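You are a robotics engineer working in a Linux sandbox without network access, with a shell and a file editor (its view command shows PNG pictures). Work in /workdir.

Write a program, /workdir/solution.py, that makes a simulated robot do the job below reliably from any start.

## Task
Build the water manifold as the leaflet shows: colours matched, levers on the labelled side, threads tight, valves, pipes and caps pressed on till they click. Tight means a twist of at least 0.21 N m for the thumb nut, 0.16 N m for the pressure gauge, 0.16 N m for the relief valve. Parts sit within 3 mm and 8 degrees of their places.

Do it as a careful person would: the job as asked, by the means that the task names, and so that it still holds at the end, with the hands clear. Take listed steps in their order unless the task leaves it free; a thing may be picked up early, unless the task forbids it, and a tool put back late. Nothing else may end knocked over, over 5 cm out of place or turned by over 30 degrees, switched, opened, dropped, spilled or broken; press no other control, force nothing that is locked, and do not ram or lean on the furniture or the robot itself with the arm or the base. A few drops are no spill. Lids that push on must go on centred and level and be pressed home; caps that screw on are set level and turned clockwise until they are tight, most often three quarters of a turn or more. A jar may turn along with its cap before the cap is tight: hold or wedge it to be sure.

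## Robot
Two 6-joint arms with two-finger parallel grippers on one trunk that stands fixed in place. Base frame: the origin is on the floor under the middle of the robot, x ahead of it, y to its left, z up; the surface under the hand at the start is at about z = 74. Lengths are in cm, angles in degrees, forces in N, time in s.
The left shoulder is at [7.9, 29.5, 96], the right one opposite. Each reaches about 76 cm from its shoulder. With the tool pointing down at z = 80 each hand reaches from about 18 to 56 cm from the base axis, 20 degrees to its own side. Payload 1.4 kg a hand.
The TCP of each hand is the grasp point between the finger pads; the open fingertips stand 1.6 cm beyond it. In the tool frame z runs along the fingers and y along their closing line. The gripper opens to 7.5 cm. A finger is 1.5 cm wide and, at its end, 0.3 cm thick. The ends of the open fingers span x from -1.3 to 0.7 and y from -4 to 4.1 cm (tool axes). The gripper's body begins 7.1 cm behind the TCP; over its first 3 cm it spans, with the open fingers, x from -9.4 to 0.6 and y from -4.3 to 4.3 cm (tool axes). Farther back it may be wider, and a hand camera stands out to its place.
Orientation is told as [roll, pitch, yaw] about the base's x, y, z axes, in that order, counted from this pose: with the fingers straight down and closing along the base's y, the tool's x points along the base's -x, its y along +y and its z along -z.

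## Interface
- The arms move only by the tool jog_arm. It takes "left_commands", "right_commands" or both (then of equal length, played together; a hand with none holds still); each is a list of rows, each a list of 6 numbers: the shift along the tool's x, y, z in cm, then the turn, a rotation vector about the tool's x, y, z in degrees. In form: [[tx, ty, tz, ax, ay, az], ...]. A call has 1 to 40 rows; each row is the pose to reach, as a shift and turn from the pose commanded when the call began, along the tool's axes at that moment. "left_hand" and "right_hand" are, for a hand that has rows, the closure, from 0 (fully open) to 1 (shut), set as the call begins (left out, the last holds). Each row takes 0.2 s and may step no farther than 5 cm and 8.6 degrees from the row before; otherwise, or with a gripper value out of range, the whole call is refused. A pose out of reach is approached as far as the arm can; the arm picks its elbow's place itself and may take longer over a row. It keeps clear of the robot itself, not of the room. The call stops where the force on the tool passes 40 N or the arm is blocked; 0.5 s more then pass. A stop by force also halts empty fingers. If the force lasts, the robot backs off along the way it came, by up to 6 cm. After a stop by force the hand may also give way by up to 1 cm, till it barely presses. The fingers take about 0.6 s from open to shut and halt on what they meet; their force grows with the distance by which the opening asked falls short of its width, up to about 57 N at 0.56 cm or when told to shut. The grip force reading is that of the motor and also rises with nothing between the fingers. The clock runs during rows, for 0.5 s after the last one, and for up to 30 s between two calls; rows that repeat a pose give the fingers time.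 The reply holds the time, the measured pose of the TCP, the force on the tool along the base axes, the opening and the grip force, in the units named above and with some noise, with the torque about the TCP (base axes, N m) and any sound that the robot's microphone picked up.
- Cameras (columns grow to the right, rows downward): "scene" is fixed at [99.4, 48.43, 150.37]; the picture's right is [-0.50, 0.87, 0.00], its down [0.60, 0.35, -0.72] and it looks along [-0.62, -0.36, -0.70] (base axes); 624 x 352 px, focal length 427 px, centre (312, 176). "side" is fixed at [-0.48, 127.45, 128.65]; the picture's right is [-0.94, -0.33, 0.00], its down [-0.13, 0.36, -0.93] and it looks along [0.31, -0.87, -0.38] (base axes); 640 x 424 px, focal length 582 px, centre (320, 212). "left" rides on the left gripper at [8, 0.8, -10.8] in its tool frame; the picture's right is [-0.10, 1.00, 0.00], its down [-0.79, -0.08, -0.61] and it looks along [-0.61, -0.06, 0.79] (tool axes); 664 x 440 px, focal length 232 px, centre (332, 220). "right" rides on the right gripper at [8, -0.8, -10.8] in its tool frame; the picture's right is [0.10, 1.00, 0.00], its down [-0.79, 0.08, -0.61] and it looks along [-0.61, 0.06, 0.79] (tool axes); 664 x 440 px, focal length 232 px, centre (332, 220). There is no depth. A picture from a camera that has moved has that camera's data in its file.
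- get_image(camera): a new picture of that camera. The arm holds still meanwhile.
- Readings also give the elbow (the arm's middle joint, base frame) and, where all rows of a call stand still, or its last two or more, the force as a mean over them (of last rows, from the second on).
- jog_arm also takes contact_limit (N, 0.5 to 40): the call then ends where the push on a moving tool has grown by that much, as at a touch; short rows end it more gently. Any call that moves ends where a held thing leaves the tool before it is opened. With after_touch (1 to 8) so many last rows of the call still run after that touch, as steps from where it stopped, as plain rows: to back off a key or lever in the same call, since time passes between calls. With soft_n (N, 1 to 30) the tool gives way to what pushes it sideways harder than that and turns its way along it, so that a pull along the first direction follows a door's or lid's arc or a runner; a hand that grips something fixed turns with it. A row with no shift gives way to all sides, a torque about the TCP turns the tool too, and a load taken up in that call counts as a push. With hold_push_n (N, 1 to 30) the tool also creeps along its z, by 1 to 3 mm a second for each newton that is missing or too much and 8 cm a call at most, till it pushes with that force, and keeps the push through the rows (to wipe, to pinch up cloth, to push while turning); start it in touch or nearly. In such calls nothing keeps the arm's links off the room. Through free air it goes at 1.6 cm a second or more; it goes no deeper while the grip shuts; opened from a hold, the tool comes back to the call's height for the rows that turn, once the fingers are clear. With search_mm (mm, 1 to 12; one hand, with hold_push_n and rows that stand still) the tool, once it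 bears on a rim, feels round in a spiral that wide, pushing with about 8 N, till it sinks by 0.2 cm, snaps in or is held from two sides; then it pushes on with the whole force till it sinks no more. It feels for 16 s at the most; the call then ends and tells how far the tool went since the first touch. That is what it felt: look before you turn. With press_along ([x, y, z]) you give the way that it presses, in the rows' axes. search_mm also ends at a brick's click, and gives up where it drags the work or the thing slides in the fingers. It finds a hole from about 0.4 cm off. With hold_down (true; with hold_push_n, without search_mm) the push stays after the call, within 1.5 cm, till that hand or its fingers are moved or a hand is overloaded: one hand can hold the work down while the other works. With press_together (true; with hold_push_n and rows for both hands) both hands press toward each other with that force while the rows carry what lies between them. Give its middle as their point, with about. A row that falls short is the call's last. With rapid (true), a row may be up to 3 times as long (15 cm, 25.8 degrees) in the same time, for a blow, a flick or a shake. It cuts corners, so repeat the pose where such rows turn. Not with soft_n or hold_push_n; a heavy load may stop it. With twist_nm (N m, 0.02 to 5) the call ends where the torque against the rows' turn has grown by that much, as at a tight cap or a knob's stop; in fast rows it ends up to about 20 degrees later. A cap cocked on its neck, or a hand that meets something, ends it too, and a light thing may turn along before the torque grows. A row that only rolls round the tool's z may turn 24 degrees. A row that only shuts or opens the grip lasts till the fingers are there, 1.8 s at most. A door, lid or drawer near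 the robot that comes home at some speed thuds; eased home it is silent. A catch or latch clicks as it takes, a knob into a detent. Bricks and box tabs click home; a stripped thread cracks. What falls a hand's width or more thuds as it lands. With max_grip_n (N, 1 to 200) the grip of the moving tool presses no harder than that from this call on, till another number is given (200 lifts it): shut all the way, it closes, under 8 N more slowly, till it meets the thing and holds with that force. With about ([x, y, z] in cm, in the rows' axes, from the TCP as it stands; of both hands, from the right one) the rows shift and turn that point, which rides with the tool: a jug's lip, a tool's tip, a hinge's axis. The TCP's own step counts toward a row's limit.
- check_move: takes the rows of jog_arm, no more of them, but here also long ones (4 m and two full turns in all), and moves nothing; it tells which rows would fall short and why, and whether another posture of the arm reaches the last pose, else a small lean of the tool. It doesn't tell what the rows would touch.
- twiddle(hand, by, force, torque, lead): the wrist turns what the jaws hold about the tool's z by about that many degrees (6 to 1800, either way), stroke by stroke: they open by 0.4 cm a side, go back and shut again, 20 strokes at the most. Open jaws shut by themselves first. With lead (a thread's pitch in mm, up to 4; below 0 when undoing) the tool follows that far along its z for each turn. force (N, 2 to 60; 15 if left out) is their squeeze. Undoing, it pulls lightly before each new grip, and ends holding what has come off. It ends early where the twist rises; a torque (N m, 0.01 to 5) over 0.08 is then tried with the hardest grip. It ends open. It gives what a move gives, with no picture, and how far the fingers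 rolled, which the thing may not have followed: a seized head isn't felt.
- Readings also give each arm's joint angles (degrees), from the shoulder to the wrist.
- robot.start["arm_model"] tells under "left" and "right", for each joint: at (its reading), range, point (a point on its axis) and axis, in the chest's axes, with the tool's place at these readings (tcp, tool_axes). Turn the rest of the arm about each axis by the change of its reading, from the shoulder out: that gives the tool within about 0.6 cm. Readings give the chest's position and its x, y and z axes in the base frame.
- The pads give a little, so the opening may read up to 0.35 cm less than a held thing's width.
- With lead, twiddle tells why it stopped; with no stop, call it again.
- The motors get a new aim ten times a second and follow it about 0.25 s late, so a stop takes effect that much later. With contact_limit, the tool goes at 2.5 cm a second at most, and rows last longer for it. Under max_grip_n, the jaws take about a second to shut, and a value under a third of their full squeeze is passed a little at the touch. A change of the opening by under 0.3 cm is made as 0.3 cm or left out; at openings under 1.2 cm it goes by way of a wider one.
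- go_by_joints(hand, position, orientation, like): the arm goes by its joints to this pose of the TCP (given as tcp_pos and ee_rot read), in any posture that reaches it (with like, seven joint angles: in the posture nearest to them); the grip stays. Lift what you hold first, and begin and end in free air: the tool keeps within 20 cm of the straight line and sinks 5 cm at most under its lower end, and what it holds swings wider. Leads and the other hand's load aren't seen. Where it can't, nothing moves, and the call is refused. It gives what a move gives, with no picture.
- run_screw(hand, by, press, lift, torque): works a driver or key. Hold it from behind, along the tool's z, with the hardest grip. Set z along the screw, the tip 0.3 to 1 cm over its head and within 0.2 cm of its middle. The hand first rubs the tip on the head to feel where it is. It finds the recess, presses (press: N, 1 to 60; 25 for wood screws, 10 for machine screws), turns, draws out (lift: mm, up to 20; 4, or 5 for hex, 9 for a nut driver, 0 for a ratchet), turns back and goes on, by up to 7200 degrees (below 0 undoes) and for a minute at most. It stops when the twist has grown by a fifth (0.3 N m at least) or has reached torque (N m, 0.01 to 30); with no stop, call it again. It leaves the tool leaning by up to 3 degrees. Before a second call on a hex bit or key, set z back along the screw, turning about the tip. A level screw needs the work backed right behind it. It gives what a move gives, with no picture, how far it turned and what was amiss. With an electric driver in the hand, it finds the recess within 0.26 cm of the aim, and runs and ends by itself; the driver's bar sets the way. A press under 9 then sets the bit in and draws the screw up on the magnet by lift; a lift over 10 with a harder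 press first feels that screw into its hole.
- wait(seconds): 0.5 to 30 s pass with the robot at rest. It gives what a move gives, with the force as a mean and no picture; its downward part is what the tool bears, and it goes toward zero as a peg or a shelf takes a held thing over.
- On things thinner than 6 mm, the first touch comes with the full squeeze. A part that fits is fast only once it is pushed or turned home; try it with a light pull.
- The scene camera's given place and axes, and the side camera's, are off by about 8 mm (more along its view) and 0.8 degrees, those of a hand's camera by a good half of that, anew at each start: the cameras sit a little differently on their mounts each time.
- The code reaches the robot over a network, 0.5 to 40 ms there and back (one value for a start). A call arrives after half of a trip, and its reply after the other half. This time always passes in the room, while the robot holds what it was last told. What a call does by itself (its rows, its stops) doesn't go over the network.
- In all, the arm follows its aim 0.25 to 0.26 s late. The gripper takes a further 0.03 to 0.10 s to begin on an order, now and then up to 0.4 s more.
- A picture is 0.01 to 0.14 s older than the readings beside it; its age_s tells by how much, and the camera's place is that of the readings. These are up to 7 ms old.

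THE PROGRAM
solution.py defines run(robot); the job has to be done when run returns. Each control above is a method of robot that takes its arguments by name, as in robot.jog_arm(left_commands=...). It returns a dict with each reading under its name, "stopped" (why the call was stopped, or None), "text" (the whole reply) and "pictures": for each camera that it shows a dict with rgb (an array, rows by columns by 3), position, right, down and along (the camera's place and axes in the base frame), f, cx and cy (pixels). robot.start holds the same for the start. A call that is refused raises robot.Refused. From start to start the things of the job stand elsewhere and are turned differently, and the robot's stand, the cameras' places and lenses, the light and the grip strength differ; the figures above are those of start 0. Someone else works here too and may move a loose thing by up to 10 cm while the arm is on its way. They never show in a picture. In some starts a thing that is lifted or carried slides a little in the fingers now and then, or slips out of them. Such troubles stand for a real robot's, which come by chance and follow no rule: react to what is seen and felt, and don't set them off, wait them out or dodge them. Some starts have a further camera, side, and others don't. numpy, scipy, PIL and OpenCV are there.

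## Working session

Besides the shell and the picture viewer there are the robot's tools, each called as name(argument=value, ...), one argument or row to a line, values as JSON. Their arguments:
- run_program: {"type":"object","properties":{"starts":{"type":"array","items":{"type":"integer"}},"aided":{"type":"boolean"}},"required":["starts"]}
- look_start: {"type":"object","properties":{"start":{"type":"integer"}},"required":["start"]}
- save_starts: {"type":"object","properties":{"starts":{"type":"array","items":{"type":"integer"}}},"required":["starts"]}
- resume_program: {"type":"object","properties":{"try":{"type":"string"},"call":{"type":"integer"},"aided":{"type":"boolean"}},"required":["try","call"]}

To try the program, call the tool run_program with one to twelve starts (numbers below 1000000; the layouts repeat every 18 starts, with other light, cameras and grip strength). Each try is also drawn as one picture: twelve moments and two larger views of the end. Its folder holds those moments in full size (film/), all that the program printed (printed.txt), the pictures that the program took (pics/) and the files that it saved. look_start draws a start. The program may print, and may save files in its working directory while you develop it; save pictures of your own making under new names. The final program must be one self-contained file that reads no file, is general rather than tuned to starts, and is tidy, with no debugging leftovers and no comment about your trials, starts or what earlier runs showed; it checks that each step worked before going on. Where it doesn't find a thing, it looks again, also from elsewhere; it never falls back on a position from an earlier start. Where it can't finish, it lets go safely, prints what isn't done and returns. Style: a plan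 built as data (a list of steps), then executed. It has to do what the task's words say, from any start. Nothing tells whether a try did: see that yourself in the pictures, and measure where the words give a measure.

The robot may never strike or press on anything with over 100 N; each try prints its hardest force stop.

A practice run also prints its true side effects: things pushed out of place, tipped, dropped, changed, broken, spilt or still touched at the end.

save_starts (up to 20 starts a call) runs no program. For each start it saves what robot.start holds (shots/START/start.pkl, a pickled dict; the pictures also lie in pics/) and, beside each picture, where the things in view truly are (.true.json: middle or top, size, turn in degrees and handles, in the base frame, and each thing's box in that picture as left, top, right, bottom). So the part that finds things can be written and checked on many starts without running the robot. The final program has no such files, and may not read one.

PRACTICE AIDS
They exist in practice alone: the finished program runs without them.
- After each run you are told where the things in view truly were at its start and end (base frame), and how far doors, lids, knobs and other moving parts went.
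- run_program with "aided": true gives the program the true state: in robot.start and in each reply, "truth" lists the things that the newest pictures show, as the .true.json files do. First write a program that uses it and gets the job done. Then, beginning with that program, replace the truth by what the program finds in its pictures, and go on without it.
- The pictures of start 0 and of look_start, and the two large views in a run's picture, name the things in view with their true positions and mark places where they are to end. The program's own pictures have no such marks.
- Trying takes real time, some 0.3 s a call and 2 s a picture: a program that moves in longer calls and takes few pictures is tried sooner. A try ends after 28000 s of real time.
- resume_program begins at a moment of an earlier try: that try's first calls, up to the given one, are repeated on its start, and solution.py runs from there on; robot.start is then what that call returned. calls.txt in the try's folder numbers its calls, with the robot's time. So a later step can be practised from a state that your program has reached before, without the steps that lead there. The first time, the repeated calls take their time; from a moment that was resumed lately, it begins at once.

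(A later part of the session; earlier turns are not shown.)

```bash
cd /workdir && cat src/40_arm.py src/45_scene.py
```

```text
# ---------------------------------------------------------------- arm geometry and calibration

class Chain:
    """Forward and inverse kinematics of one arm as its motors tell them."""

    JOINTS = [0, 1, 3, 4, 5, 6]
    STIFFNESS = np.array([80, 80, 80, 10, 10, 10])
    MASSES = np.array([[0, 0, 0, 0, 0, 0, 0], [0, 0.7, 0.7, 0, 0, 0, 0], [0, 0, 0.5, 0.5, 0, 0, 0],
                       [0, 0, 0, 0, 0.45, 0, 0], [0, 0, 0, 0, 0, 0.4, 0], [0, 0, 0, 0, 0, 0.35, 0.35]])
    SHARES = np.cumsum(MASSES[::-1], 0)[::-1]

    def __init__(self, model, chest):
        def of(key):
            return np.array(model[key], float)[self.JOINTS]
        self.rest, self.limits = of("at") * DEG, of("range") * DEG
        self.points, self.axes = of("point") + chest, unit(of("axis"))
        self.tool = pose(np.array(model["tcp"]) + chest, turn(rotvec_of(np.array(model["tool_axes"]).T)))
        self.wrist = self.points[4] + self.axes[4] * (self.axes[4] @ (self.points[5] - self.points[4]))
        self.wrist_in_tool = apply(inverse(self.tool), self.wrist)

    def forward(self, joints):
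        """The tool's pose, and each joint's axis and a point on it."""
        motions = swing(about(self.axes, joints - self.rest), self.points)
        for k in range(1, 6):
            motions[..., k, :, :] = motions[..., k - 1, :, :] @ motions[..., k, :, :]
        return motions[..., 5, :, :] @ self.tool, turned(motions, self.axes), apply(motions, self.points)

    def weight_torques(self, tool, axes, points):
        moments = self.SHARES @ np.concatenate([points, tool[..., None, :3, 3]], -2)
        levers = moments - self.SHARES.sum(1)[:, None] * points
        return 0.0981 * (axes[..., 1] * levers[..., 0] - axes[..., 0] * levers[..., 1])

    def levers(self, joints, point):
        """Each joint's torque, in N m, for each newton with which the hand pushes down at a point."""
        _, axes, points = self.forward(joints)
        return -np.cross(axes, point - points)[..., 2] / 100

    def most_push(self, joints, point):
        """The push at a point beyond which the wrist gives way so far that the arm counts as blocked."""
        return 11 * DEG / abs(self.levers(joints, point) / self.STIFFNESS)[..., 3:].max(-1)

    def backward(self, tool):
        """Joint angles for a pose, elbow up; NaN where the arm is too short."""
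        axes, points = self.axes, self.points
        pitch = axes[1]
        base = angle_about(axes[0], self.wrist - points[0], apply(tool, self.wrist_in_tool) - points[0])
        flat = swing(about(axes[0], -base), points[0]) @ tool
        change = flat[..., :3, :3] @ self.tool[:3, :3].T
        roll_axis = change @ axes[5]
        side_axis = np.cross(pitch, roll_axis) * np.sign(np.cross(pitch, axes[5]) @ axes[4])
        bend = angle_about(pitch, axes[4], side_axis)
        bent = about(pitch, bend)
        span = apply(flat, self.wrist_in_tool) + bent @ (points[3] - self.wrist) - points[1]
        upper, lower = points[2] - points[1], points[3] - points[2]
        cosine = (dot(span, span) - upper @ upper - lower @ lower) / (2 * size(upper) * size(lower))
        elbow = np.arccos(np.where(abs(cosine) < 1, cosine, np.nan)) - angle_about(pitch, upper, lower)
        shoulder = angle_about(pitch, upper + about(pitch, elbow) @ lower, span)
        side = angle_about(bent @ axes[4], bent @ axes[5], roll_axis)
        roll = angle_about(roll_axis, bent @ axes[4], change @ axes[4])
        return wrap(self.rest + np.stack([base, shoulder, elbow, bend - shoulder - elbow, side, roll], -1))

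    def margin(self, joints):
        """How far the joints stay from their limits, with 3 degrees for each cm of reach that is left."""
        upper, lower = self.points[2] - self.points[1], self.points[3] - self.points[2]
        span = upper + about(self.axes[1], joints[..., 2] - self.rest[2]) @ lower
        spare = (size(upper) + size(lower) - np.linalg.norm(span, axis=-1)) * 3 * DEG
        limits = np.minimum(joints - self.limits[:, 0], self.limits[:, 1] - joints).min(-1)
        return np.nan_to_num(np.minimum(limits, spare), nan=-1.0)


class Calibration:
    """Where the hand camera truly is, given what the motors tell.

    The unknowns are the pose of the arm's foot, the joints' zero errors, their sag under weight and the
    camera's pose on the last link. They are fitted to the views of the mounting plate.
    """

    PRIOR = np.r_[0, -0.9 * DEG, 0, 0, 0, 0, np.zeros(4), np.array([0.05, 0.08, 0.45, 1.0]) * DEG, np.zeros(6)]
    SPREAD = np.r_[np.array([0.3, 0.4, 8.0]) * DEG, 6.0, 6.0, 0.5, np.array([0.9, 0.9, 2.5, 2.5]) * DEG,
                   np.array([0.04, 0.08, 0.2, 0.4]) * DEG, np.array([0.6, 0.6, 4.0]) * DEG, 0.6, 0.6, 0.6]
    JITTER = np.array([0.09, 0.03, 0.03, 0.04, 0.04, 0.04]) * DEG
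    PLAY = 0.11 * DEG

    def __init__(self, chain):
        self.chain, self.values, self.views = chain, self.PRIOR.copy(), []
        self.covariance = np.diag(self.SPREAD ** 2)

    @property
    def foot(self):
        """The rigid motion from the told pose of the arm's foot to the true one."""
        return pose(self.values[3:6]) @ swing(turn(self.values[:3]), self.chain.points[0])

    @property
    def give(self):
        """How far each joint bends for a N m without its motor telling."""
        return np.r_[0, self.values[10:14], 0]

    def arm_error(self, joints, slack=0.0):
        """The rigid motion from the told pose of the last link to the true one."""
        values = self.values
        told, axes, points = self.chain.forward(joints)
        bent = joints + np.r_[slack, values[6:10], 0] + self.give * self.chain.weight_torques(told, axes, points)
        return self.foot @ self.chain.forward(bent)[0] @ inverse(told)

    def mount_error(self, told_lens):
        """The camera's true pose in the told axes of the tool."""
        return nudged(told_lens, self.values[14:])

    def camera(self, joints, slack, told_tool, told_lens):
        return self.arm_error(joints, slack) @ told_tool @ self.mount_error(told_lens)

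    def sensitivity(self, joints, camera):
        """The camera's twist for each unknown, and the covariance that the joints' play adds."""
        tool, axes, points = self.chain.forward(joints)
        at, none = camera[:3, 3], np.zeros((3, 3))
        by_joint = np.c_[axes, np.cross(axes, at - points)]
        weights = self.chain.weight_torques(tool, axes, points)[1:5, None]
        rows = np.vstack([np.c_[np.eye(3), np.cross(np.eye(3), at - points[0])], np.c_[none, np.eye(3)],
                          by_joint[1:5], by_joint[1:5] * weights,
                          np.c_[tool[:3, :3].T, none], np.c_[none, tool[:3, :3].T]])
        play = by_joint.T @ np.diag(self.JITTER ** 2) @ by_joint
        return rows.T, play + np.diag([0.03 * DEG] * 3 + [0.02] * 3) ** 2

    def uncertainty(self, joints, camera):
        slopes, play = self.sensitivity(joints, camera)
        return slopes @ self.covariance @ slopes.T + play

    def learn(self, told, camera, information):
        """Adds a measured camera pose and fits the unknowns anew."""
        slopes, play = self.sensitivity(told[0], camera)
        weight = np.linalg.inv(np.linalg.inv(information + 1e-3 * np.eye(6)) + play)
        self.views.append((told, camera, slopes, weight))
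        for _ in range(3):
            normal = np.diag(self.SPREAD ** -2.0)
            pull = normal @ (self.PRIOR - self.values)
            for view, seen, slopes, weight in self.views:
                miss = twist_between(self.camera(*view), seen)
                trust = 1.0 if seen is camera and _ == 0 else 1 / (1 + miss @ weight @ miss / 40)
                normal = normal + trust * slopes.T @ weight @ slopes
                pull = pull + trust * slopes.T @ weight @ miss
            self.covariance = np.linalg.inv(normal)
            self.values = self.values + self.covariance @ pull


# ---------------------------------------------------------------- what stands on the table

@dataclass(eq=False)
class Part:
    kind: Kind
    frame: np.ndarray
    mounted: bool = False
    clicked: bool = False
    unsure: bool = False

    @property
    def centre(self):
        return apply(self.frame, self.kind.middle)

    @property
    def body(self):
        return self.kind.solids, self.frame


class Obstacles:
    """A floor and some (solids, pose) pairs, ready for tests of clearance."""

    def __init__(self, bodies, floor=TABLE):
        self.planes, self.boxes, self.floor = [], [], floor
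        for solids, frame in bodies:
            for solid in solids:
                corners = apply(frame, solid.corners)
                self.planes.append(solid.planes @ inverse(frame))
                self.boxes.append([corners.min(0), corners.max(0)])
        self.boxes = np.array(self.boxes).reshape(-1, 2, 3)

    def gap(self, spheres, enough=1.5):
        """The least distance from some balls to any obstacle, up to what is enough."""
        centres, radii = spheres[:, :3], spheres[:, 3]
        least = min(enough, (centres[:, 2] - radii).min() - self.floor)
        low, high = centres - (radii + enough)[:, None], centres + (radii + enough)[:, None]
        for k in np.flatnonzero((self.boxes[:, 0] < high.max(0)).all(1) & (self.boxes[:, 1] > low.min(0)).all(1)):
            near = np.flatnonzero(low[:, 2] < self.boxes[k, 1, 2])
            near = near[(low[near] < self.boxes[k, 1]).all(1) & (high[near] > self.boxes[k, 0]).all(1)]
            if len(near):
                planes = self.planes[k]
                least = min(least, ((centres[near] @ planes[:, :3].T + planes[:, 3]).max(1) - radii[near]).min())
        return least


OWN_BODY = Obstacles([(KEPT_OUT, np.eye(4))], floor=0.0)


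def placed(frames, spheres):
    """Balls given in a frame's axes, for one frame or for many."""
    frames = frames.reshape(-1, 4, 4)
    centres = spheres[:, :3] @ frames[:, :3, :3].swapaxes(1, 2) + frames[:, None, :3, 3]
    return np.c_[centres.reshape(-1, 3), np.tile(spheres[:, 3], len(frames))]


class Scene:
    """All that is known to stand on the table."""

    def __init__(self):
        self.plate, self.trunk, self.leaflet, self.trays, self.parts = None, np.eye(4), [], {}, []
        self.surveyed, self.leaflet_seen = False, False

    @property
    def beam(self):
        """The robot's body as it may hide things from a camera."""
        return TRUNK, shifted(self.trunk, (0.8, 0, 0.4))

    def way_up(self, tool):
        """The way, 1 cm high, on which the fingers leave a pose and come to it. It slants near the robot's beam."""
        out = self.trunk[:3, 0] - tool[:3, 1] * (tool[:3, 1] @ self.trunk[:3, 0])
        return Z + out * [0.6, 0.6, 0] * (apply(inverse(self.trunk), tool[:3, 3])[0] < BEAM_FRONT + 3.5)

    def missing(self):
        """How many parts of each kind are not known to be anywhere."""
        counts = {kind: count - sum(part.kind is kind for part in self.parts) for kind, count in STOCK.items()}
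        return {kind: count for kind, count in counts.items() if count > 0}

    def forget(self, part):
        self.parts = [other for other in self.parts if other is not part]

    def move_plate(self, frame):
        for part in self.parts:
            if part.mounted:
                part.frame = frame @ inverse(self.plate) @ part.frame
        self.plate = frame

    def fixtures(self):
        found = [] if self.plate is None else [(PLATE + STUDS, self.plate)]
        return found + self.leaflet + [(TRAY + PEGS[side], frame) for side, frame in self.trays.items()]

    def bodies(self, *skip):
        return [part.body for part in self.parts if part not in skip]

    def obstacles(self, *skip, wary=False):
        """What may be in the way. A wary move also keeps over all that could stand unseen on the table."""
        unseen = [(UNSEEN, np.eye(4))] if wary or not self.surveyed else []
        return Obstacles([(TRUNK, self.trunk), *unseen, *self.fixtures(), *self.bodies(*skip)])

    def floor(self, places):
        """The height of what a loose thing would stand on."""
        height = np.full(places.shape[:-1], TABLE)
        stands = [(self.plate, PLATE_WIDTH, PLATE_LENGTH, PLATE_TOP),
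                  *[(frame, TRAY_LENGTH, TRAY_WIDTH, TRAY_FLOOR) for frame in self.trays.values()]]
        for frame, length, width, top in stands:
            local = (places[..., :2] - frame[:2, 3]) @ frame[:2, :2]
            height[(abs(local) < [length / 2, width / 2]).all(-1)] = TABLE + top
        return height
```

```bash
cd /workdir && cat src/50_motion.py src/60_world.py
```

```text
# ---------------------------------------------------------------- moving and looking with one arm

CLEAR = 1.3


class Arm:
    """One arm with its hand camera. Poses are true ones unless they are called told."""

    def __init__(self, robot, side, scene):
        self.robot, self.side, self.sign, self.scene = robot, side, 1 if side == "left" else -1, scene
        self.chain = Chain(robot.start["arm_model"][side], np.array(robot.start["chest position"]))
        self.calibration = Calibration(self.chain)
        self.joints, self.slack, self.held, self.hold, self.held_width = None, 0.0, None, np.eye(4), 0.0
        self.take(robot.wait(seconds=1))
        self.command = self.told
        picture = robot.get_image(camera=side)["pictures"][side]
        self.told_lens = inverse(self.told) @ self.told_camera(picture)
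        self.lens = self.told_lens
        self.palette = None

    @staticmethod
    def told_camera(picture):
        axes = np.c_[picture["right"], picture["down"], picture["along"]]
        return pose(picture["position"], turn(rotvec_of(axes)))

    def take(self, reply):
        def reading(name):
            return np.array(reply[f"{self.side}_{name}"], float)
        rotation = Rotation.from_euler("xyz", reading("ee_rot"), degrees=True).as_matrix()
        self.told = pose(reading("tcp_pos"), rotation @ TOOL_DOWN)
        joints, rough = self.chain.backward(self.told), reading("joint angles")[Chain.JOINTS] * DEG
        if not abs(joints - rough).max() < DEG:
            joints = rough
        if self.joints is not None:
            self.slack = float(np.clip(self.slack - joints[0] + self.joints[0], -Calibration.PLAY, Calibration.PLAY))
        self.joints, self.width = joints, float(reading("width"))
        self.force, self.moment = reading("ft_force"), reading("moment")
        if self.held and any(sound in reply["text"] for sound in ("snap", "click")):
            self.held.clicked = True
        log_force(self, reading("ft_force"), reply)
        return reply

    @property
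    def tool(self):
        return self.calibration.camera(self.joints, self.slack, self.told, self.told_lens) @ inverse(self.lens)

    @property
    def load(self):
        """The pose of the held part."""
        return self.tool @ self.hold

    @property
    def lead(self):
        """How far the command lies below the tool; the soft arm pushes the harder the more that is."""
        return self.told[2, 3] - self.command[2, 3]

    @property
    def link_to_tool(self):
        return self.calibration.mount_error(self.told_lens) @ inverse(self.lens)

    def tool_at(self, joints):
        return self.calibration.arm_error(joints) @ self.chain.forward(joints)[0] @ self.link_to_tool

    def solve(self, tool):
        """The joints that put the tool at a true pose, or at each of many; NaN where it is out of reach."""
        link = tool @ inverse(self.link_to_tool)
        joints = self.chain.backward(inverse(self.calibration.arm_error(self.joints)) @ link)
        for _ in range(3):
            joints = self.chain.backward(inverse(self.calibration.arm_error(joints)) @ link)
        return joints

    def margin(self, tool):
        return self.chain.margin(self.solve(tool))

    def reach(self, tool):
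        joints = self.solve(tool)
        if self.chain.margin(joints) < 0:
            raise Trouble(f"the {self.side} arm cannot reach {tool[:3, 3].round(1)}")
        return joints

    def balls_at(self, joints, width):
        """Balls that cover the hand, the wrist and the forearm."""
        points = self.chain.forward(joints)[2].reshape(-1, 6, 3)
        limb = np.vstack([points[:, 4], *[points[:, 3] * (1 - s) + points[:, 2] * s for s in (0, 0.25, 0.5)]])
        return np.vstack([placed(self.tool_at(joints), hand_balls(width)), balls(limb, 5.5)])

    def own_gap(self, joints, width):
        """How far the hand stays from where the robot would stop it for its own body's sake."""
        return OWN_BODY.gap(placed(self.chain.forward(joints)[0], hand_balls(width)))

    def gap_at(self, joints, obstacles, width=None):
        width = self.width if width is None else width
        spheres = self.balls_at(joints, width)
        if self.held:
            spheres = np.vstack([spheres, placed(self.tool_at(joints) @ self.hold, balls(self.held.kind.skin, 0))])
        return min(obstacles.gap(spheres), 2 * self.own_gap(joints, width))

    def play(self, poses, width=None, **options):
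        """Runs through told poses, one a row. Gives the last reply."""
        for first in range(0, len(poses), 40):
            batch = poses[first:first + 40]
            steps = [inverse(self.command) @ told for told in batch]
            rows = [[*map(float, step[:3, 3]), *map(float, rotvec_of(step[:3, :3]) / DEG)] for step in steps]
            if width is not None:
                options[f"{self.side}_hand"] = float(np.clip(1 - width / OPEN, 0, 1))
            try:
                reply = self.take(self.robot.jog_arm(**{f"{self.side}_commands": rows}, **options))
            except self.robot.Refused as refusal:
                raise Trouble(f"a move of the {self.side} arm was refused: {refusal}") from None
            self.command = pose(batch[-1][:3, 3], turn(rotvec_of(batch[-1][:3, :3])))
            if "out of reach" in reply["text"] and not reply["stopped"]:
                reply["stopped"] = "a row fell short"
            if reply["stopped"]:
                self.command = self.told
                break
        return reply

    def sweep(self, start, goal, stride, twist):
        """Joint angles from one posture to another, in steps no longer than these."""
        count = int(abs(goal - start).max() / twist) + 1
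        while True:
            joints = np.linspace(start, goal, count + 1)
            tools = self.chain.forward(joints)[0]
            turns = np.linalg.norm(rotvec_of(tools[1:, :3, :3] @ tools[:-1, :3, :3].swapaxes(1, 2)), axis=1)
            worst = max(turns.max() / twist, np.linalg.norm(np.diff(tools[:, :3, 3], axis=0), axis=1).max() / stride)
            if worst <= 1:
                return joints[1:]
            count = int(count * worst) + 1

    def route(self, goal, width):
        """Postures that lead to a posture through free air, high over the table where that can be done."""
        known, wary, start = self.scene.obstacles(self.held), self.scene.obstacles(self.held, wary=True), self.joints
        need = min(CLEAR, self.gap_at(start, known, width) - 0.1, self.gap_at(goal, known, width) - 0.1)

        def free(a, b, obstacles=known):
            return self.gap_at(self.sweep(a, b, 1.5, 6 * DEG), obstacles, width) >= need

        def escapes(end):
            tool = self.tool_at(end)
            inwards = unit((self.chain.points[0] - tool[:3, 3]) * [1, 1, 0])
            lifts = [Z * up + inwards * back for up in (3, 6, 9, 13, 18) for back in (0, 3, 8)]
            raised = [joints for joints in self.solve(shifted(tool, lifts)) if self.chain.margin(joints) > 0]
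            return [end] + [joints for joints in raised if free(end, joints)]

        if free(start, goal, known if size((self.tool_at(goal) - self.tool)[:2, 3]) < 5 else wary):
            return [goal]
        ends, high = [escapes(start), escapes(goal)], np.array([0, 105, 60, 90]) * DEG
        for obstacles in (wary, known):
            clear = [[joints for joints in each if self.gap_at(joints, obstacles, width) >= need] for each in ends]
            pairs = sorted(itertools.product(*clear), key=lambda pair: size(pair[0] - start) + size(pair[1] - goal))
            ways = pairs[::1 + len(pairs) // 20] + [[a, np.r_[a[0], high, a[5]], np.r_[b[0], high, b[5]], b]
                                                    for a, b in pairs[::-1 - len(pairs) // 8]]
            for way in ways:
                if all(free(a, b, obstacles) for a, b in zip(way, way[1:])):
                    return [*way, goal]
        raise Trouble(f"the {self.side} arm finds no free way")

    def travel(self, tool, width=None):
        """Goes to a pose through free air."""
        if not abs(self.chain.backward(self.command) - self.joints).max() < 10 * DEG:
            self.play(self.path(self.told, 2.0))
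        way = [self.chain.backward(self.command)]
        way += self.route(self.reach(tool), self.width if width is None else max(width, self.width))
        joints = np.vstack([[*self.sweep(a, b, 3.0, 7.5 * DEG), b] for a, b in zip(way, way[1:]) if size(a - b) > 0])
        self.check(self.play(self.chain.forward(joints)[0], width))

    def path(self, goal, step):
        twist = twist_between(self.command, goal)
        count = int(max(size(twist[3:]) / step, size(twist[:3]) / (6 * DEG))) + 1
        return nudged(self.command, twist * np.linspace(0, 1, count + 1)[1:, None])

    def line(self, tool, step=2.0, width=None, **options):
        """Goes straight to a pose."""
        return self.play(self.path(self.chain.forward(self.reach(tool))[0], step), width, **options)

    def shift(self, by, step=2.0, width=None, **options):
        return self.play(self.path(shifted(self.command, by), step), width, **options)

    @property
    def emptied(self):
        """Whether the part that should be held is gone from between the fingers."""
        return self.held is not None and self.width < 0.6 * self.held_width

    def check(self, reply):
        if self.emptied:
            raise Trouble(f"the {self.held.kind.name} slipped out of the {self.side} hand")
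        if reply["stopped"]:
            raise Trouble(f"the {self.side} arm was stopped: {reply['stopped']}")

    def settle(self, tool, within=0.06, height=0.15, rounds=14):
        """Nudges the soft arm till it rests at a pose, but does not lean on what may hold it up."""
        lead = self.command - self.told
        for _ in range(rounds):
            if size((self.command - self.told - lead)[:3, 3]) > 2.5 or self.force[2] > 17:
                log('  held up', self.force, (self.command - self.told - lead)[:3, 3])
                self.play(self.path(self.told, 1.0))
                return
            miss = twist_between(self.tool, tool)
            if size(miss[3:5]) < within and abs(miss[5]) < height and size(miss[:3]) < 0.8 * DEG:
                return
            miss[3:] *= min(1.0, 1.0 / (size(miss[3:]) + 1e-9))
            miss[:3] *= min(0.6, 3 * DEG / (size(miss[:3]) + 1e-9))
            self.check(self.play([nudged(self.command, 0.8 * miss)]))

    def look(self):
        self.take(self.robot.wait(seconds=0.5))
        picture = self.robot.get_image(camera=self.side)["pictures"][self.side]
        told = (self.joints, self.slack, self.told_camera(picture) @ inverse(self.told_lens), self.told_lens)
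        hand = [(solids, inverse(self.lens) @ frame) for solids, frame in hand_bodies(self.width)]
        camera = self.calibration.camera(*told)
        if self.palette is None:
            self.palette = Palette(wood_colour([Shot(picture, camera, None, hand)]))
        return Shot(picture, camera, self.palette, hand, told)

    def aimed(self, target, distance, yaw, pitch, roll=0.0, drop=-25 * DEG):
        """Tool poses from which the camera shows a point some angle below the picture's middle."""
        cameras = tool_pose((0, 0, 0), yaw, pitch, roll) @ self.lens
        rays = turned(cameras, [0, math.sin(drop), math.cos(drop)])
        cameras[..., :3, 3] = target - rays * np.asarray(distance)[..., None]
        return cameras @ inverse(self.lens), rays

    def first_free(self, tools, costs):
        """The cheapest of some poses that is in reach and clear of everything."""
        joints, obstacles = self.solve(tools), self.scene.obstacles(self.held)
        order = np.argsort(costs + 0.1 * np.linalg.norm(joints - self.joints, axis=1))
        for k in order[self.chain.margin(joints)[order] > 4 * DEG][:600]:
            if self.gap_at(joints[k], obstacles) >= 1.5:
                return tools[k]
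        raise Trouble(f"the {self.side} arm finds no place to look from")

    def look_at(self, target, distance, along=-Z):
        """Takes a picture of a point from about this far and in about this direction."""
        yaw, pitch, roll, far = combinations(np.arange(-135, 136, 15) * DEG, np.arange(-45, 21, 10) * DEG,
                                             np.arange(-30, 31, 15) * DEG, distance * np.array([0.85, 1, 1.2, 1.5]))
        tools, rays = self.aimed(target, far, yaw, pitch, roll)
        hidden = np.isfinite(cast([(TRUNK, self.scene.trunk)], target + 2 * Z, -rays)[0])
        costs = angle_between(rays, along) + abs(far / distance - 1) + 0.3 * abs(roll) + 5 * hidden
        self.travel(self.first_free(tools, costs))
        return self.look()


# ---------------------------------------------------------------- calibration on the fingers and the plate

def table_map(shot, image, height, origin, shape, cell):
    """An image's values on a level grid; rows run along x, columns along y. Unseen cells are NaN."""
    xs, ys = np.meshgrid(*(origin[k] + cell * np.arange(shape[k]) for k in (0, 1)), indexing="ij")
    points = np.dstack([xs, ys, np.full(shape, height)])
    return np.where(shot.shows(points), shot.sample(image, shot.project(points)), np.nan)


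def search_plate(shot):
    """The plate's rough pose from one picture, or None."""
    origin, cell = np.array([10.0, -50.0]), 0.5
    grey = np.nan_to_num(table_map(shot, shot.odds(GREY), TABLE + PLATE_TOP, origin, (120, 200), cell) - 0.5)
    xs, ys = np.meshgrid(*[cell * np.arange(-42, 43)] * 2, indexing="ij")
    best = (0.3, None)
    for yaw in np.arange(-90, 90, 3) * DEG:
        across, along = xs * math.cos(yaw) + ys * math.sin(yaw), ys * math.cos(yaw) - xs * math.sin(yaw)
        out = np.maximum(abs(across) - PLATE_WIDTH / 2, abs(along) - PLATE_LENGTH / 2)
        kernel = (out < 0) / (out < 0).sum() - ((out > 0) & (out < 2)) / ((out > 0) & (out < 2)).sum()
        score = cv2.filter2D(grey, -1, kernel, borderType=cv2.BORDER_CONSTANT)
        if score.max() > best[0]:
            cells = np.array(np.unravel_index(score.argmax(), score.shape))
            best = (score.max(), pose([*(origin + cell * cells), TABLE], turn(yaw * Z)))
    return best[1]


def sight_plate(arm, shot, plate, others=(), guess=None):
    """Corrects a picture's pose by the plate's edges. Gives the fit, or None if they are not where they should be."""
    spread = arm.calibration.uncertainty(shot.told[0], shot.camera)
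    doubt = 4 * math.sqrt(np.trace(spread[:3, :3]) + np.trace(spread[3:, 3:]) / 400) * shot.focal
    reaches = [reach for reach in (25, 16, 10, 6) if reach < doubt] + [6, 4, 2.5, 1.5]
    spread = carried(4 * spread, shot.origin, plate[:3, 3])
    fit = refine([shot], PLATE, plate if guess is None else guess, spread, others, reaches, spacing=5)
    if fit.hits < 30 or fit.share < 0.5:
        return None
    change = carried(np.linalg.inv(fit.information + 1e-3 * np.eye(6)), fit.frame[:3, 3], shot.origin)
    shot.camera = plate @ inverse(fit.frame) @ shot.camera
    fit.information = np.linalg.inv(change)
    return fit


def sight_fingers(arm, shots):
    """Finds the camera's true place on the hand from the outline of the open fingers."""
    solids = [Solid(apply(frame, solid.corners), BLACK)
              for _, frame in hand_bodies(arm.width)[:2] for solid in FINGER[:2]]
    hilts = [(FINGER[2:], frame) for _, frame in hand_bodies(arm.width)[:2]]
    views = [copy.copy(shot) for shot in shots]
    for view in views:
        view.camera, view.hand = arm.told_lens, []
    points, _, normals, _, _ = outline(views[0], solids, np.eye(4), hilts, 3.0)
    normals, points = normals[points[:, 0] > -1.5], points[points[:, 0] > -1.5]
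    light = np.mean([np.log(cv2.GaussianBlur(view.rgb[..., 0].astype(np.float32), (0, 0), 1) + 10) for view in views], 0)
    best = (-np.inf, None)
    for depth in np.arange(-2.4, 2.5, 0.15):
        shifts = (lattice(0.08, 25) + depth * Z) @ arm.told_lens[:3, :3].T
        pixels = views[0].project(points + shifts[:, None])
        outer, inner = (Shot.sample(light, pixels + side * normals) for side in (2, -2))
        scores = np.clip(outer - inner, -0.2, 0.6).mean(1)
        if scores.max() > best[0]:
            best = (scores.max(), shifts[scores.argmax()])
    shift = best[1]
    spread = carried(spreads(0.3, 0.3, 0.4, 0.4), arm.told_lens[:3, 3], np.zeros(3))
    fit = refine(views, solids, pose(shift), spread, hilts, (8, 6, 4, 2.5, 1.5))
    log('fingers', round(fit.share, 2), tw(np.eye(4), fit.frame))
    if fit.share < 0.4:
        raise Trouble(f"the {arm.side} camera does not show its fingers clearly")
    arm.lens = inverse(fit.frame) @ arm.told_lens
    return fit


def plate_information(shot, plate, rim):
    """About how much these points of the plate's rim would tell of the camera's pose."""
    pixels = shot.project(rim)
    ends = abs(apply(inverse(plate), rim)[:, 1]) > PLATE_LENGTH / 2 - 0.1
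    slopes = []
    for axis, use in ((plate[:3, 1], np.ones(len(rim), bool)), (plate[:3, 0], ends)):
        normals = unit((shot.project(rim + 0.1 * axis) - pixels) @ [[0, -1], [1, 0]])
        slopes.append(edge_misses(pose(shot.origin), shot, (rim - shot.origin)[use], pixels[use], normals[use])[1])
    slopes = np.vstack(slopes)
    return 4 * slopes.T @ slopes


def telling_view(arm, plate, shot, random):
    """The pose, among many that show the plate well, that adds most to the arm's calibration."""
    count = 1500
    targets = apply(plate, np.c_[random.uniform(-4, 4, count), random.uniform(-10, 10, count), np.zeros(count)])
    tools, rays = arm.aimed(targets, random.uniform(19, 30, count), random.uniform(-100, 100, count) * DEG,
                            random.uniform(-40, 15, count) * DEG, random.uniform(-30, 30, count) * DEG, -20 * DEG)
    joints = arm.solve(tools)
    rim = apply(plate, [(x * PLATE_WIDTH / 2, y * PLATE_LENGTH / 2, PLATE_TOP)
                        for x in (-1, 1) for y in np.linspace(-1, 1, 8)])
    view, costs = copy.copy(shot), np.full(count, 50.0)
    for k in np.flatnonzero((arm.chain.margin(joints) > 4 * DEG) & (rays[:, 2] < -0.8))[:150]:
        view.camera = tools[k] @ arm.lens
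        seen = view.shows(rim)
        if seen.sum() >= 11 and seen[[0, 7, 8, 15]].sum() >= 3:
            spread = arm.calibration.uncertainty(joints[k], view.camera)
            gain = spread @ plate_information(view, plate, rim[seen])
            costs[k] = -np.linalg.slogdet(np.eye(6) + gain)[1]
    return arm.first_free(tools, costs)


def calibrate(arm, scene, views=9):
    """Looks at the plate from many postures till the arm knows where its camera and fingers are."""
    random, shots = np.random.default_rng(0), []
    for x, y, yaw in [(27, 12, -10), (24, 20, 0), (30, 0, -20), (32, 25, -30), (22, 5, 10)]:
        arm.travel(tool_pose((x, y * arm.sign, 96), yaw * arm.sign * DEG, -10 * DEG))
        shots.append(arm.look())
        guess = search_plate(shots[-1])
        fit = None if guess is None else refine(shots[-1:], PLATE, guess, spreads(3, 3, 2, 1.5), (), (16, 10, 6, 3), 5)
        if fit and fit.share > 0.5:
            break
    else:
        raise Trouble("the mounting plate is nowhere to be seen")
    if scene.plate is None:
        scene.plate = pose([*fit.frame[:2, 3], TABLE], about(Z, heading(fit.frame)))
        scene.leaflet = leaflet_at(scene.plate @ pose(15.5 * X), 10)
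    for _ in range(2 * views):
        shot = shots[-1]
        fit = sight_plate(arm, shot, scene.plate, guess=search_plate(shot) if len(arm.calibration.views) < 3 else None)
        if fit:
            arm.calibration.learn(shot.told, shot.camera, fit.information)
            scene.trunk = arm.calibration.foot
        if len(arm.calibration.views) >= views:
            return sight_fingers(arm, shots)
        arm.travel(telling_view(arm, scene.plate, shot, random))
        shots.append(arm.look())
    raise Trouble(f"the {arm.side} camera could not be calibrated on the plate")


def place_trunk(arms, scene):
    """Puts the robot's own body into the scene, between the two arms' feet."""
    told = np.array([arm.chain.points[0] for arm in arms])
    true = np.array([apply(arm.calibration.foot, arm.chain.points[0]) for arm in arms])
    rotation = about(Z, angle_about(Z, told[0] - told[1], true[0] - true[1]))
    scene.trunk = pose((true.mean(0) - rotation @ told.mean(0)) * [1, 1, 0], rotation)


def park(arm):
    """Takes the hand out of the way, high up at the arm's own side."""
    place = arm.calibration.foot @ tool_pose((27, 42 * arm.sign, 98), 20 * arm.sign * DEG)
    if size(twist_between(arm.tool, place)) > 3:
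        arm.travel(place, None if arm.held else OPEN)


# ---------------------------------------------------------------- keeping track of the table

def well_shown(shot, scene, places):
    """Which places of the table a picture shows from near enough and from above."""
    towards = places - shot.origin
    distance = np.linalg.norm(towards, axis=1)
    good = shot.shows(places) & shot.shows(places + 4 * Z) & (distance < 36) & (towards[:, 2] < -0.62 * distance)
    blocked = cast([(TRUNK, scene.trunk), *scene.leaflet], shot.origin, unit(towards[good] + 2 * Z))[0]
    good[good] = blocked > distance[good]
    return good


def scan(arm, scene, places, random, times=2, most=9):
    """Takes pictures till nearly all places have been shown so many times."""
    needs, shots = np.full(len(places), float(times)), []
    view = arm.look()
    while len(shots) < most and needs.sum() > 0.015 * len(places):
        count = 1200
        targets = random.choice(places, count, p=needs / needs.sum())
        tools, _ = arm.aimed(targets, random.uniform(22, 30, count), random.uniform(-110, 110, count) * DEG,
                             random.uniform(-40, 20, count) * DEG, random.uniform(-25, 25, count) * DEG)
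        gains = np.zeros(count)
        for k in np.flatnonzero((arm.margin(tools) > 4 * DEG) & (tools[:, 2, 3] > TABLE + 11))[:160]:
            view.camera = tools[k] @ arm.lens
            gains[k] = needs ** 2 @ well_shown(view, scene, places)
        if gains.max() < 0.01 * len(places):
            break
        arm.travel(arm.first_free(tools, -10 * gains / gains.max()), OPEN)
        shots.append(arm.look())
        needs = np.maximum(needs - well_shown(shots[-1], scene, places), 0)
    return shots


def table_places(scene):
    """Places on the table, all round the plate, at which loose parts may lie."""
    places = apply(scene.plate, np.c_[tuple(combinations(np.arange(-22, 19, 2.0), np.arange(-56, 57, 2.0), [0]))])
    (stand,), foot = scene.leaflet[0]
    behind = stand.distance(apply(inverse(foot), places + Z)) < 0
    return places[~behind & (apply(inverse(scene.trunk), places)[:, 0] > 14)]


def leaflet_at(frame, spare):
    """The room that the leaflet's stand takes behind the middle of its foot edge, with some to spare."""
    half = LEAFLET_WIDTH / 2 + spare
    return [([Solid([(LEAFLET_SLOPE * z + depth, y, z) for z in (0, LEAFLET_HEIGHT + spare) for y in (-half, half)
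                     for depth in (-min(spare, 3.5), 25)], WHITE)], frame)]


def search_leaflet(shots, scene):
    """The pose of the leaflet's foot edge, where the table's wood ends behind the plate; None if it is not seen."""
    cell, shape = 0.5, (70, 170)
    origin = scene.plate[:2, 3] + [0, -42]
    maps = np.array([table_map(shot, shot.odds(WOOD), TABLE, origin, shape, cell) - 0.5 for shot in shots])
    wood = np.nansum(maps, 0) / (np.isfinite(maps).sum(0) + 0.5)
    xs, ys = np.meshgrid(*[cell * np.arange(-52, 53)] * 2, indexing="ij")
    best = (0.4, None)
    for yaw in heading(scene.plate) + np.arange(-20, 21) * DEG:
        across = xs * math.cos(yaw) + ys * math.sin(yaw)
        out = np.maximum(-across, abs(ys * math.cos(yaw) - xs * math.sin(yaw)) - LEAFLET_WIDTH / 2)
        inside, around = (out < 0) & (across < 2), (out > 0) & (out < 2) & (across < 2)
        score = cv2.filter2D(wood, -1, around / around.sum() - inside / inside.sum(), borderType=cv2.BORDER_CONSTANT)
        if score.max() > best[0]:
            cells = np.array(np.unravel_index(score.argmax(), score.shape))
            best = (score.max(), pose([*(origin + cell * cells), TABLE], about(Z, yaw)))
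    log('leaflet', round(best[0], 2), None if best[1] is None else tw(np.eye(4), inverse(scene.plate) @ best[1]))
    return best[1]


def search_tray(shots, scene, side):
    """The pose of the tray on one side of the plate, from the shade along its rim; None if there is none."""
    cell, shape = 0.25, (220, 240)
    origin = scene.plate[:2, 3] + [-30, 35 * side - 30]
    ridges = []
    for shot in shots:
        light = np.log(cv2.GaussianBlur(shot.rgb[..., 0].astype(np.float32), (0, 0), 0.8) + 10)
        flat = table_map(shot, light, TABLE + 0.6, origin, shape, cell)
        ridges.append([np.clip(ndimage.uniform_filter1d(np.nan_to_num(flat), 9, axis) - flat, 0, 0.15)
                       + 0 * ndimage.correlate1d(flat, np.ones(9), axis) for axis in (0, 1)])
    ridges = np.nansum(ridges, 0) / (np.isfinite(ridges).sum(0) + 0.5)
    xs, ys = np.meshgrid(*[cell * np.arange(-72, 73)] * 2, indexing="ij")
    best = (0.025, None)
    for yaw in heading(scene.plate) + np.arange(-12, 12.5, 1.5) * DEG:
        across = abs(xs * math.cos(yaw) + ys * math.sin(yaw)) - TRAY_LENGTH / 2 + 0.25
        along = abs(ys * math.cos(yaw) - xs * math.sin(yaw)) - TRAY_WIDTH / 2 + 0.25
        kernels = [np.exp(-(a / 0.45) ** 2) * (b < 0) for a, b in ((across, along), (along, across))]
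        score = sum(cv2.filter2D(ridge, -1, kernel / kernel.sum() / 2, borderType=cv2.BORDER_CONSTANT)
                    for ridge, kernel in zip(ridges, kernels))
        if score.max() > best[0]:
            cells = np.array(np.unravel_index(score.argmax(), score.shape))
            best = (score.max(), pose([*(origin + cell * cells), TABLE], about(Z, yaw)))
    return best[1]
```

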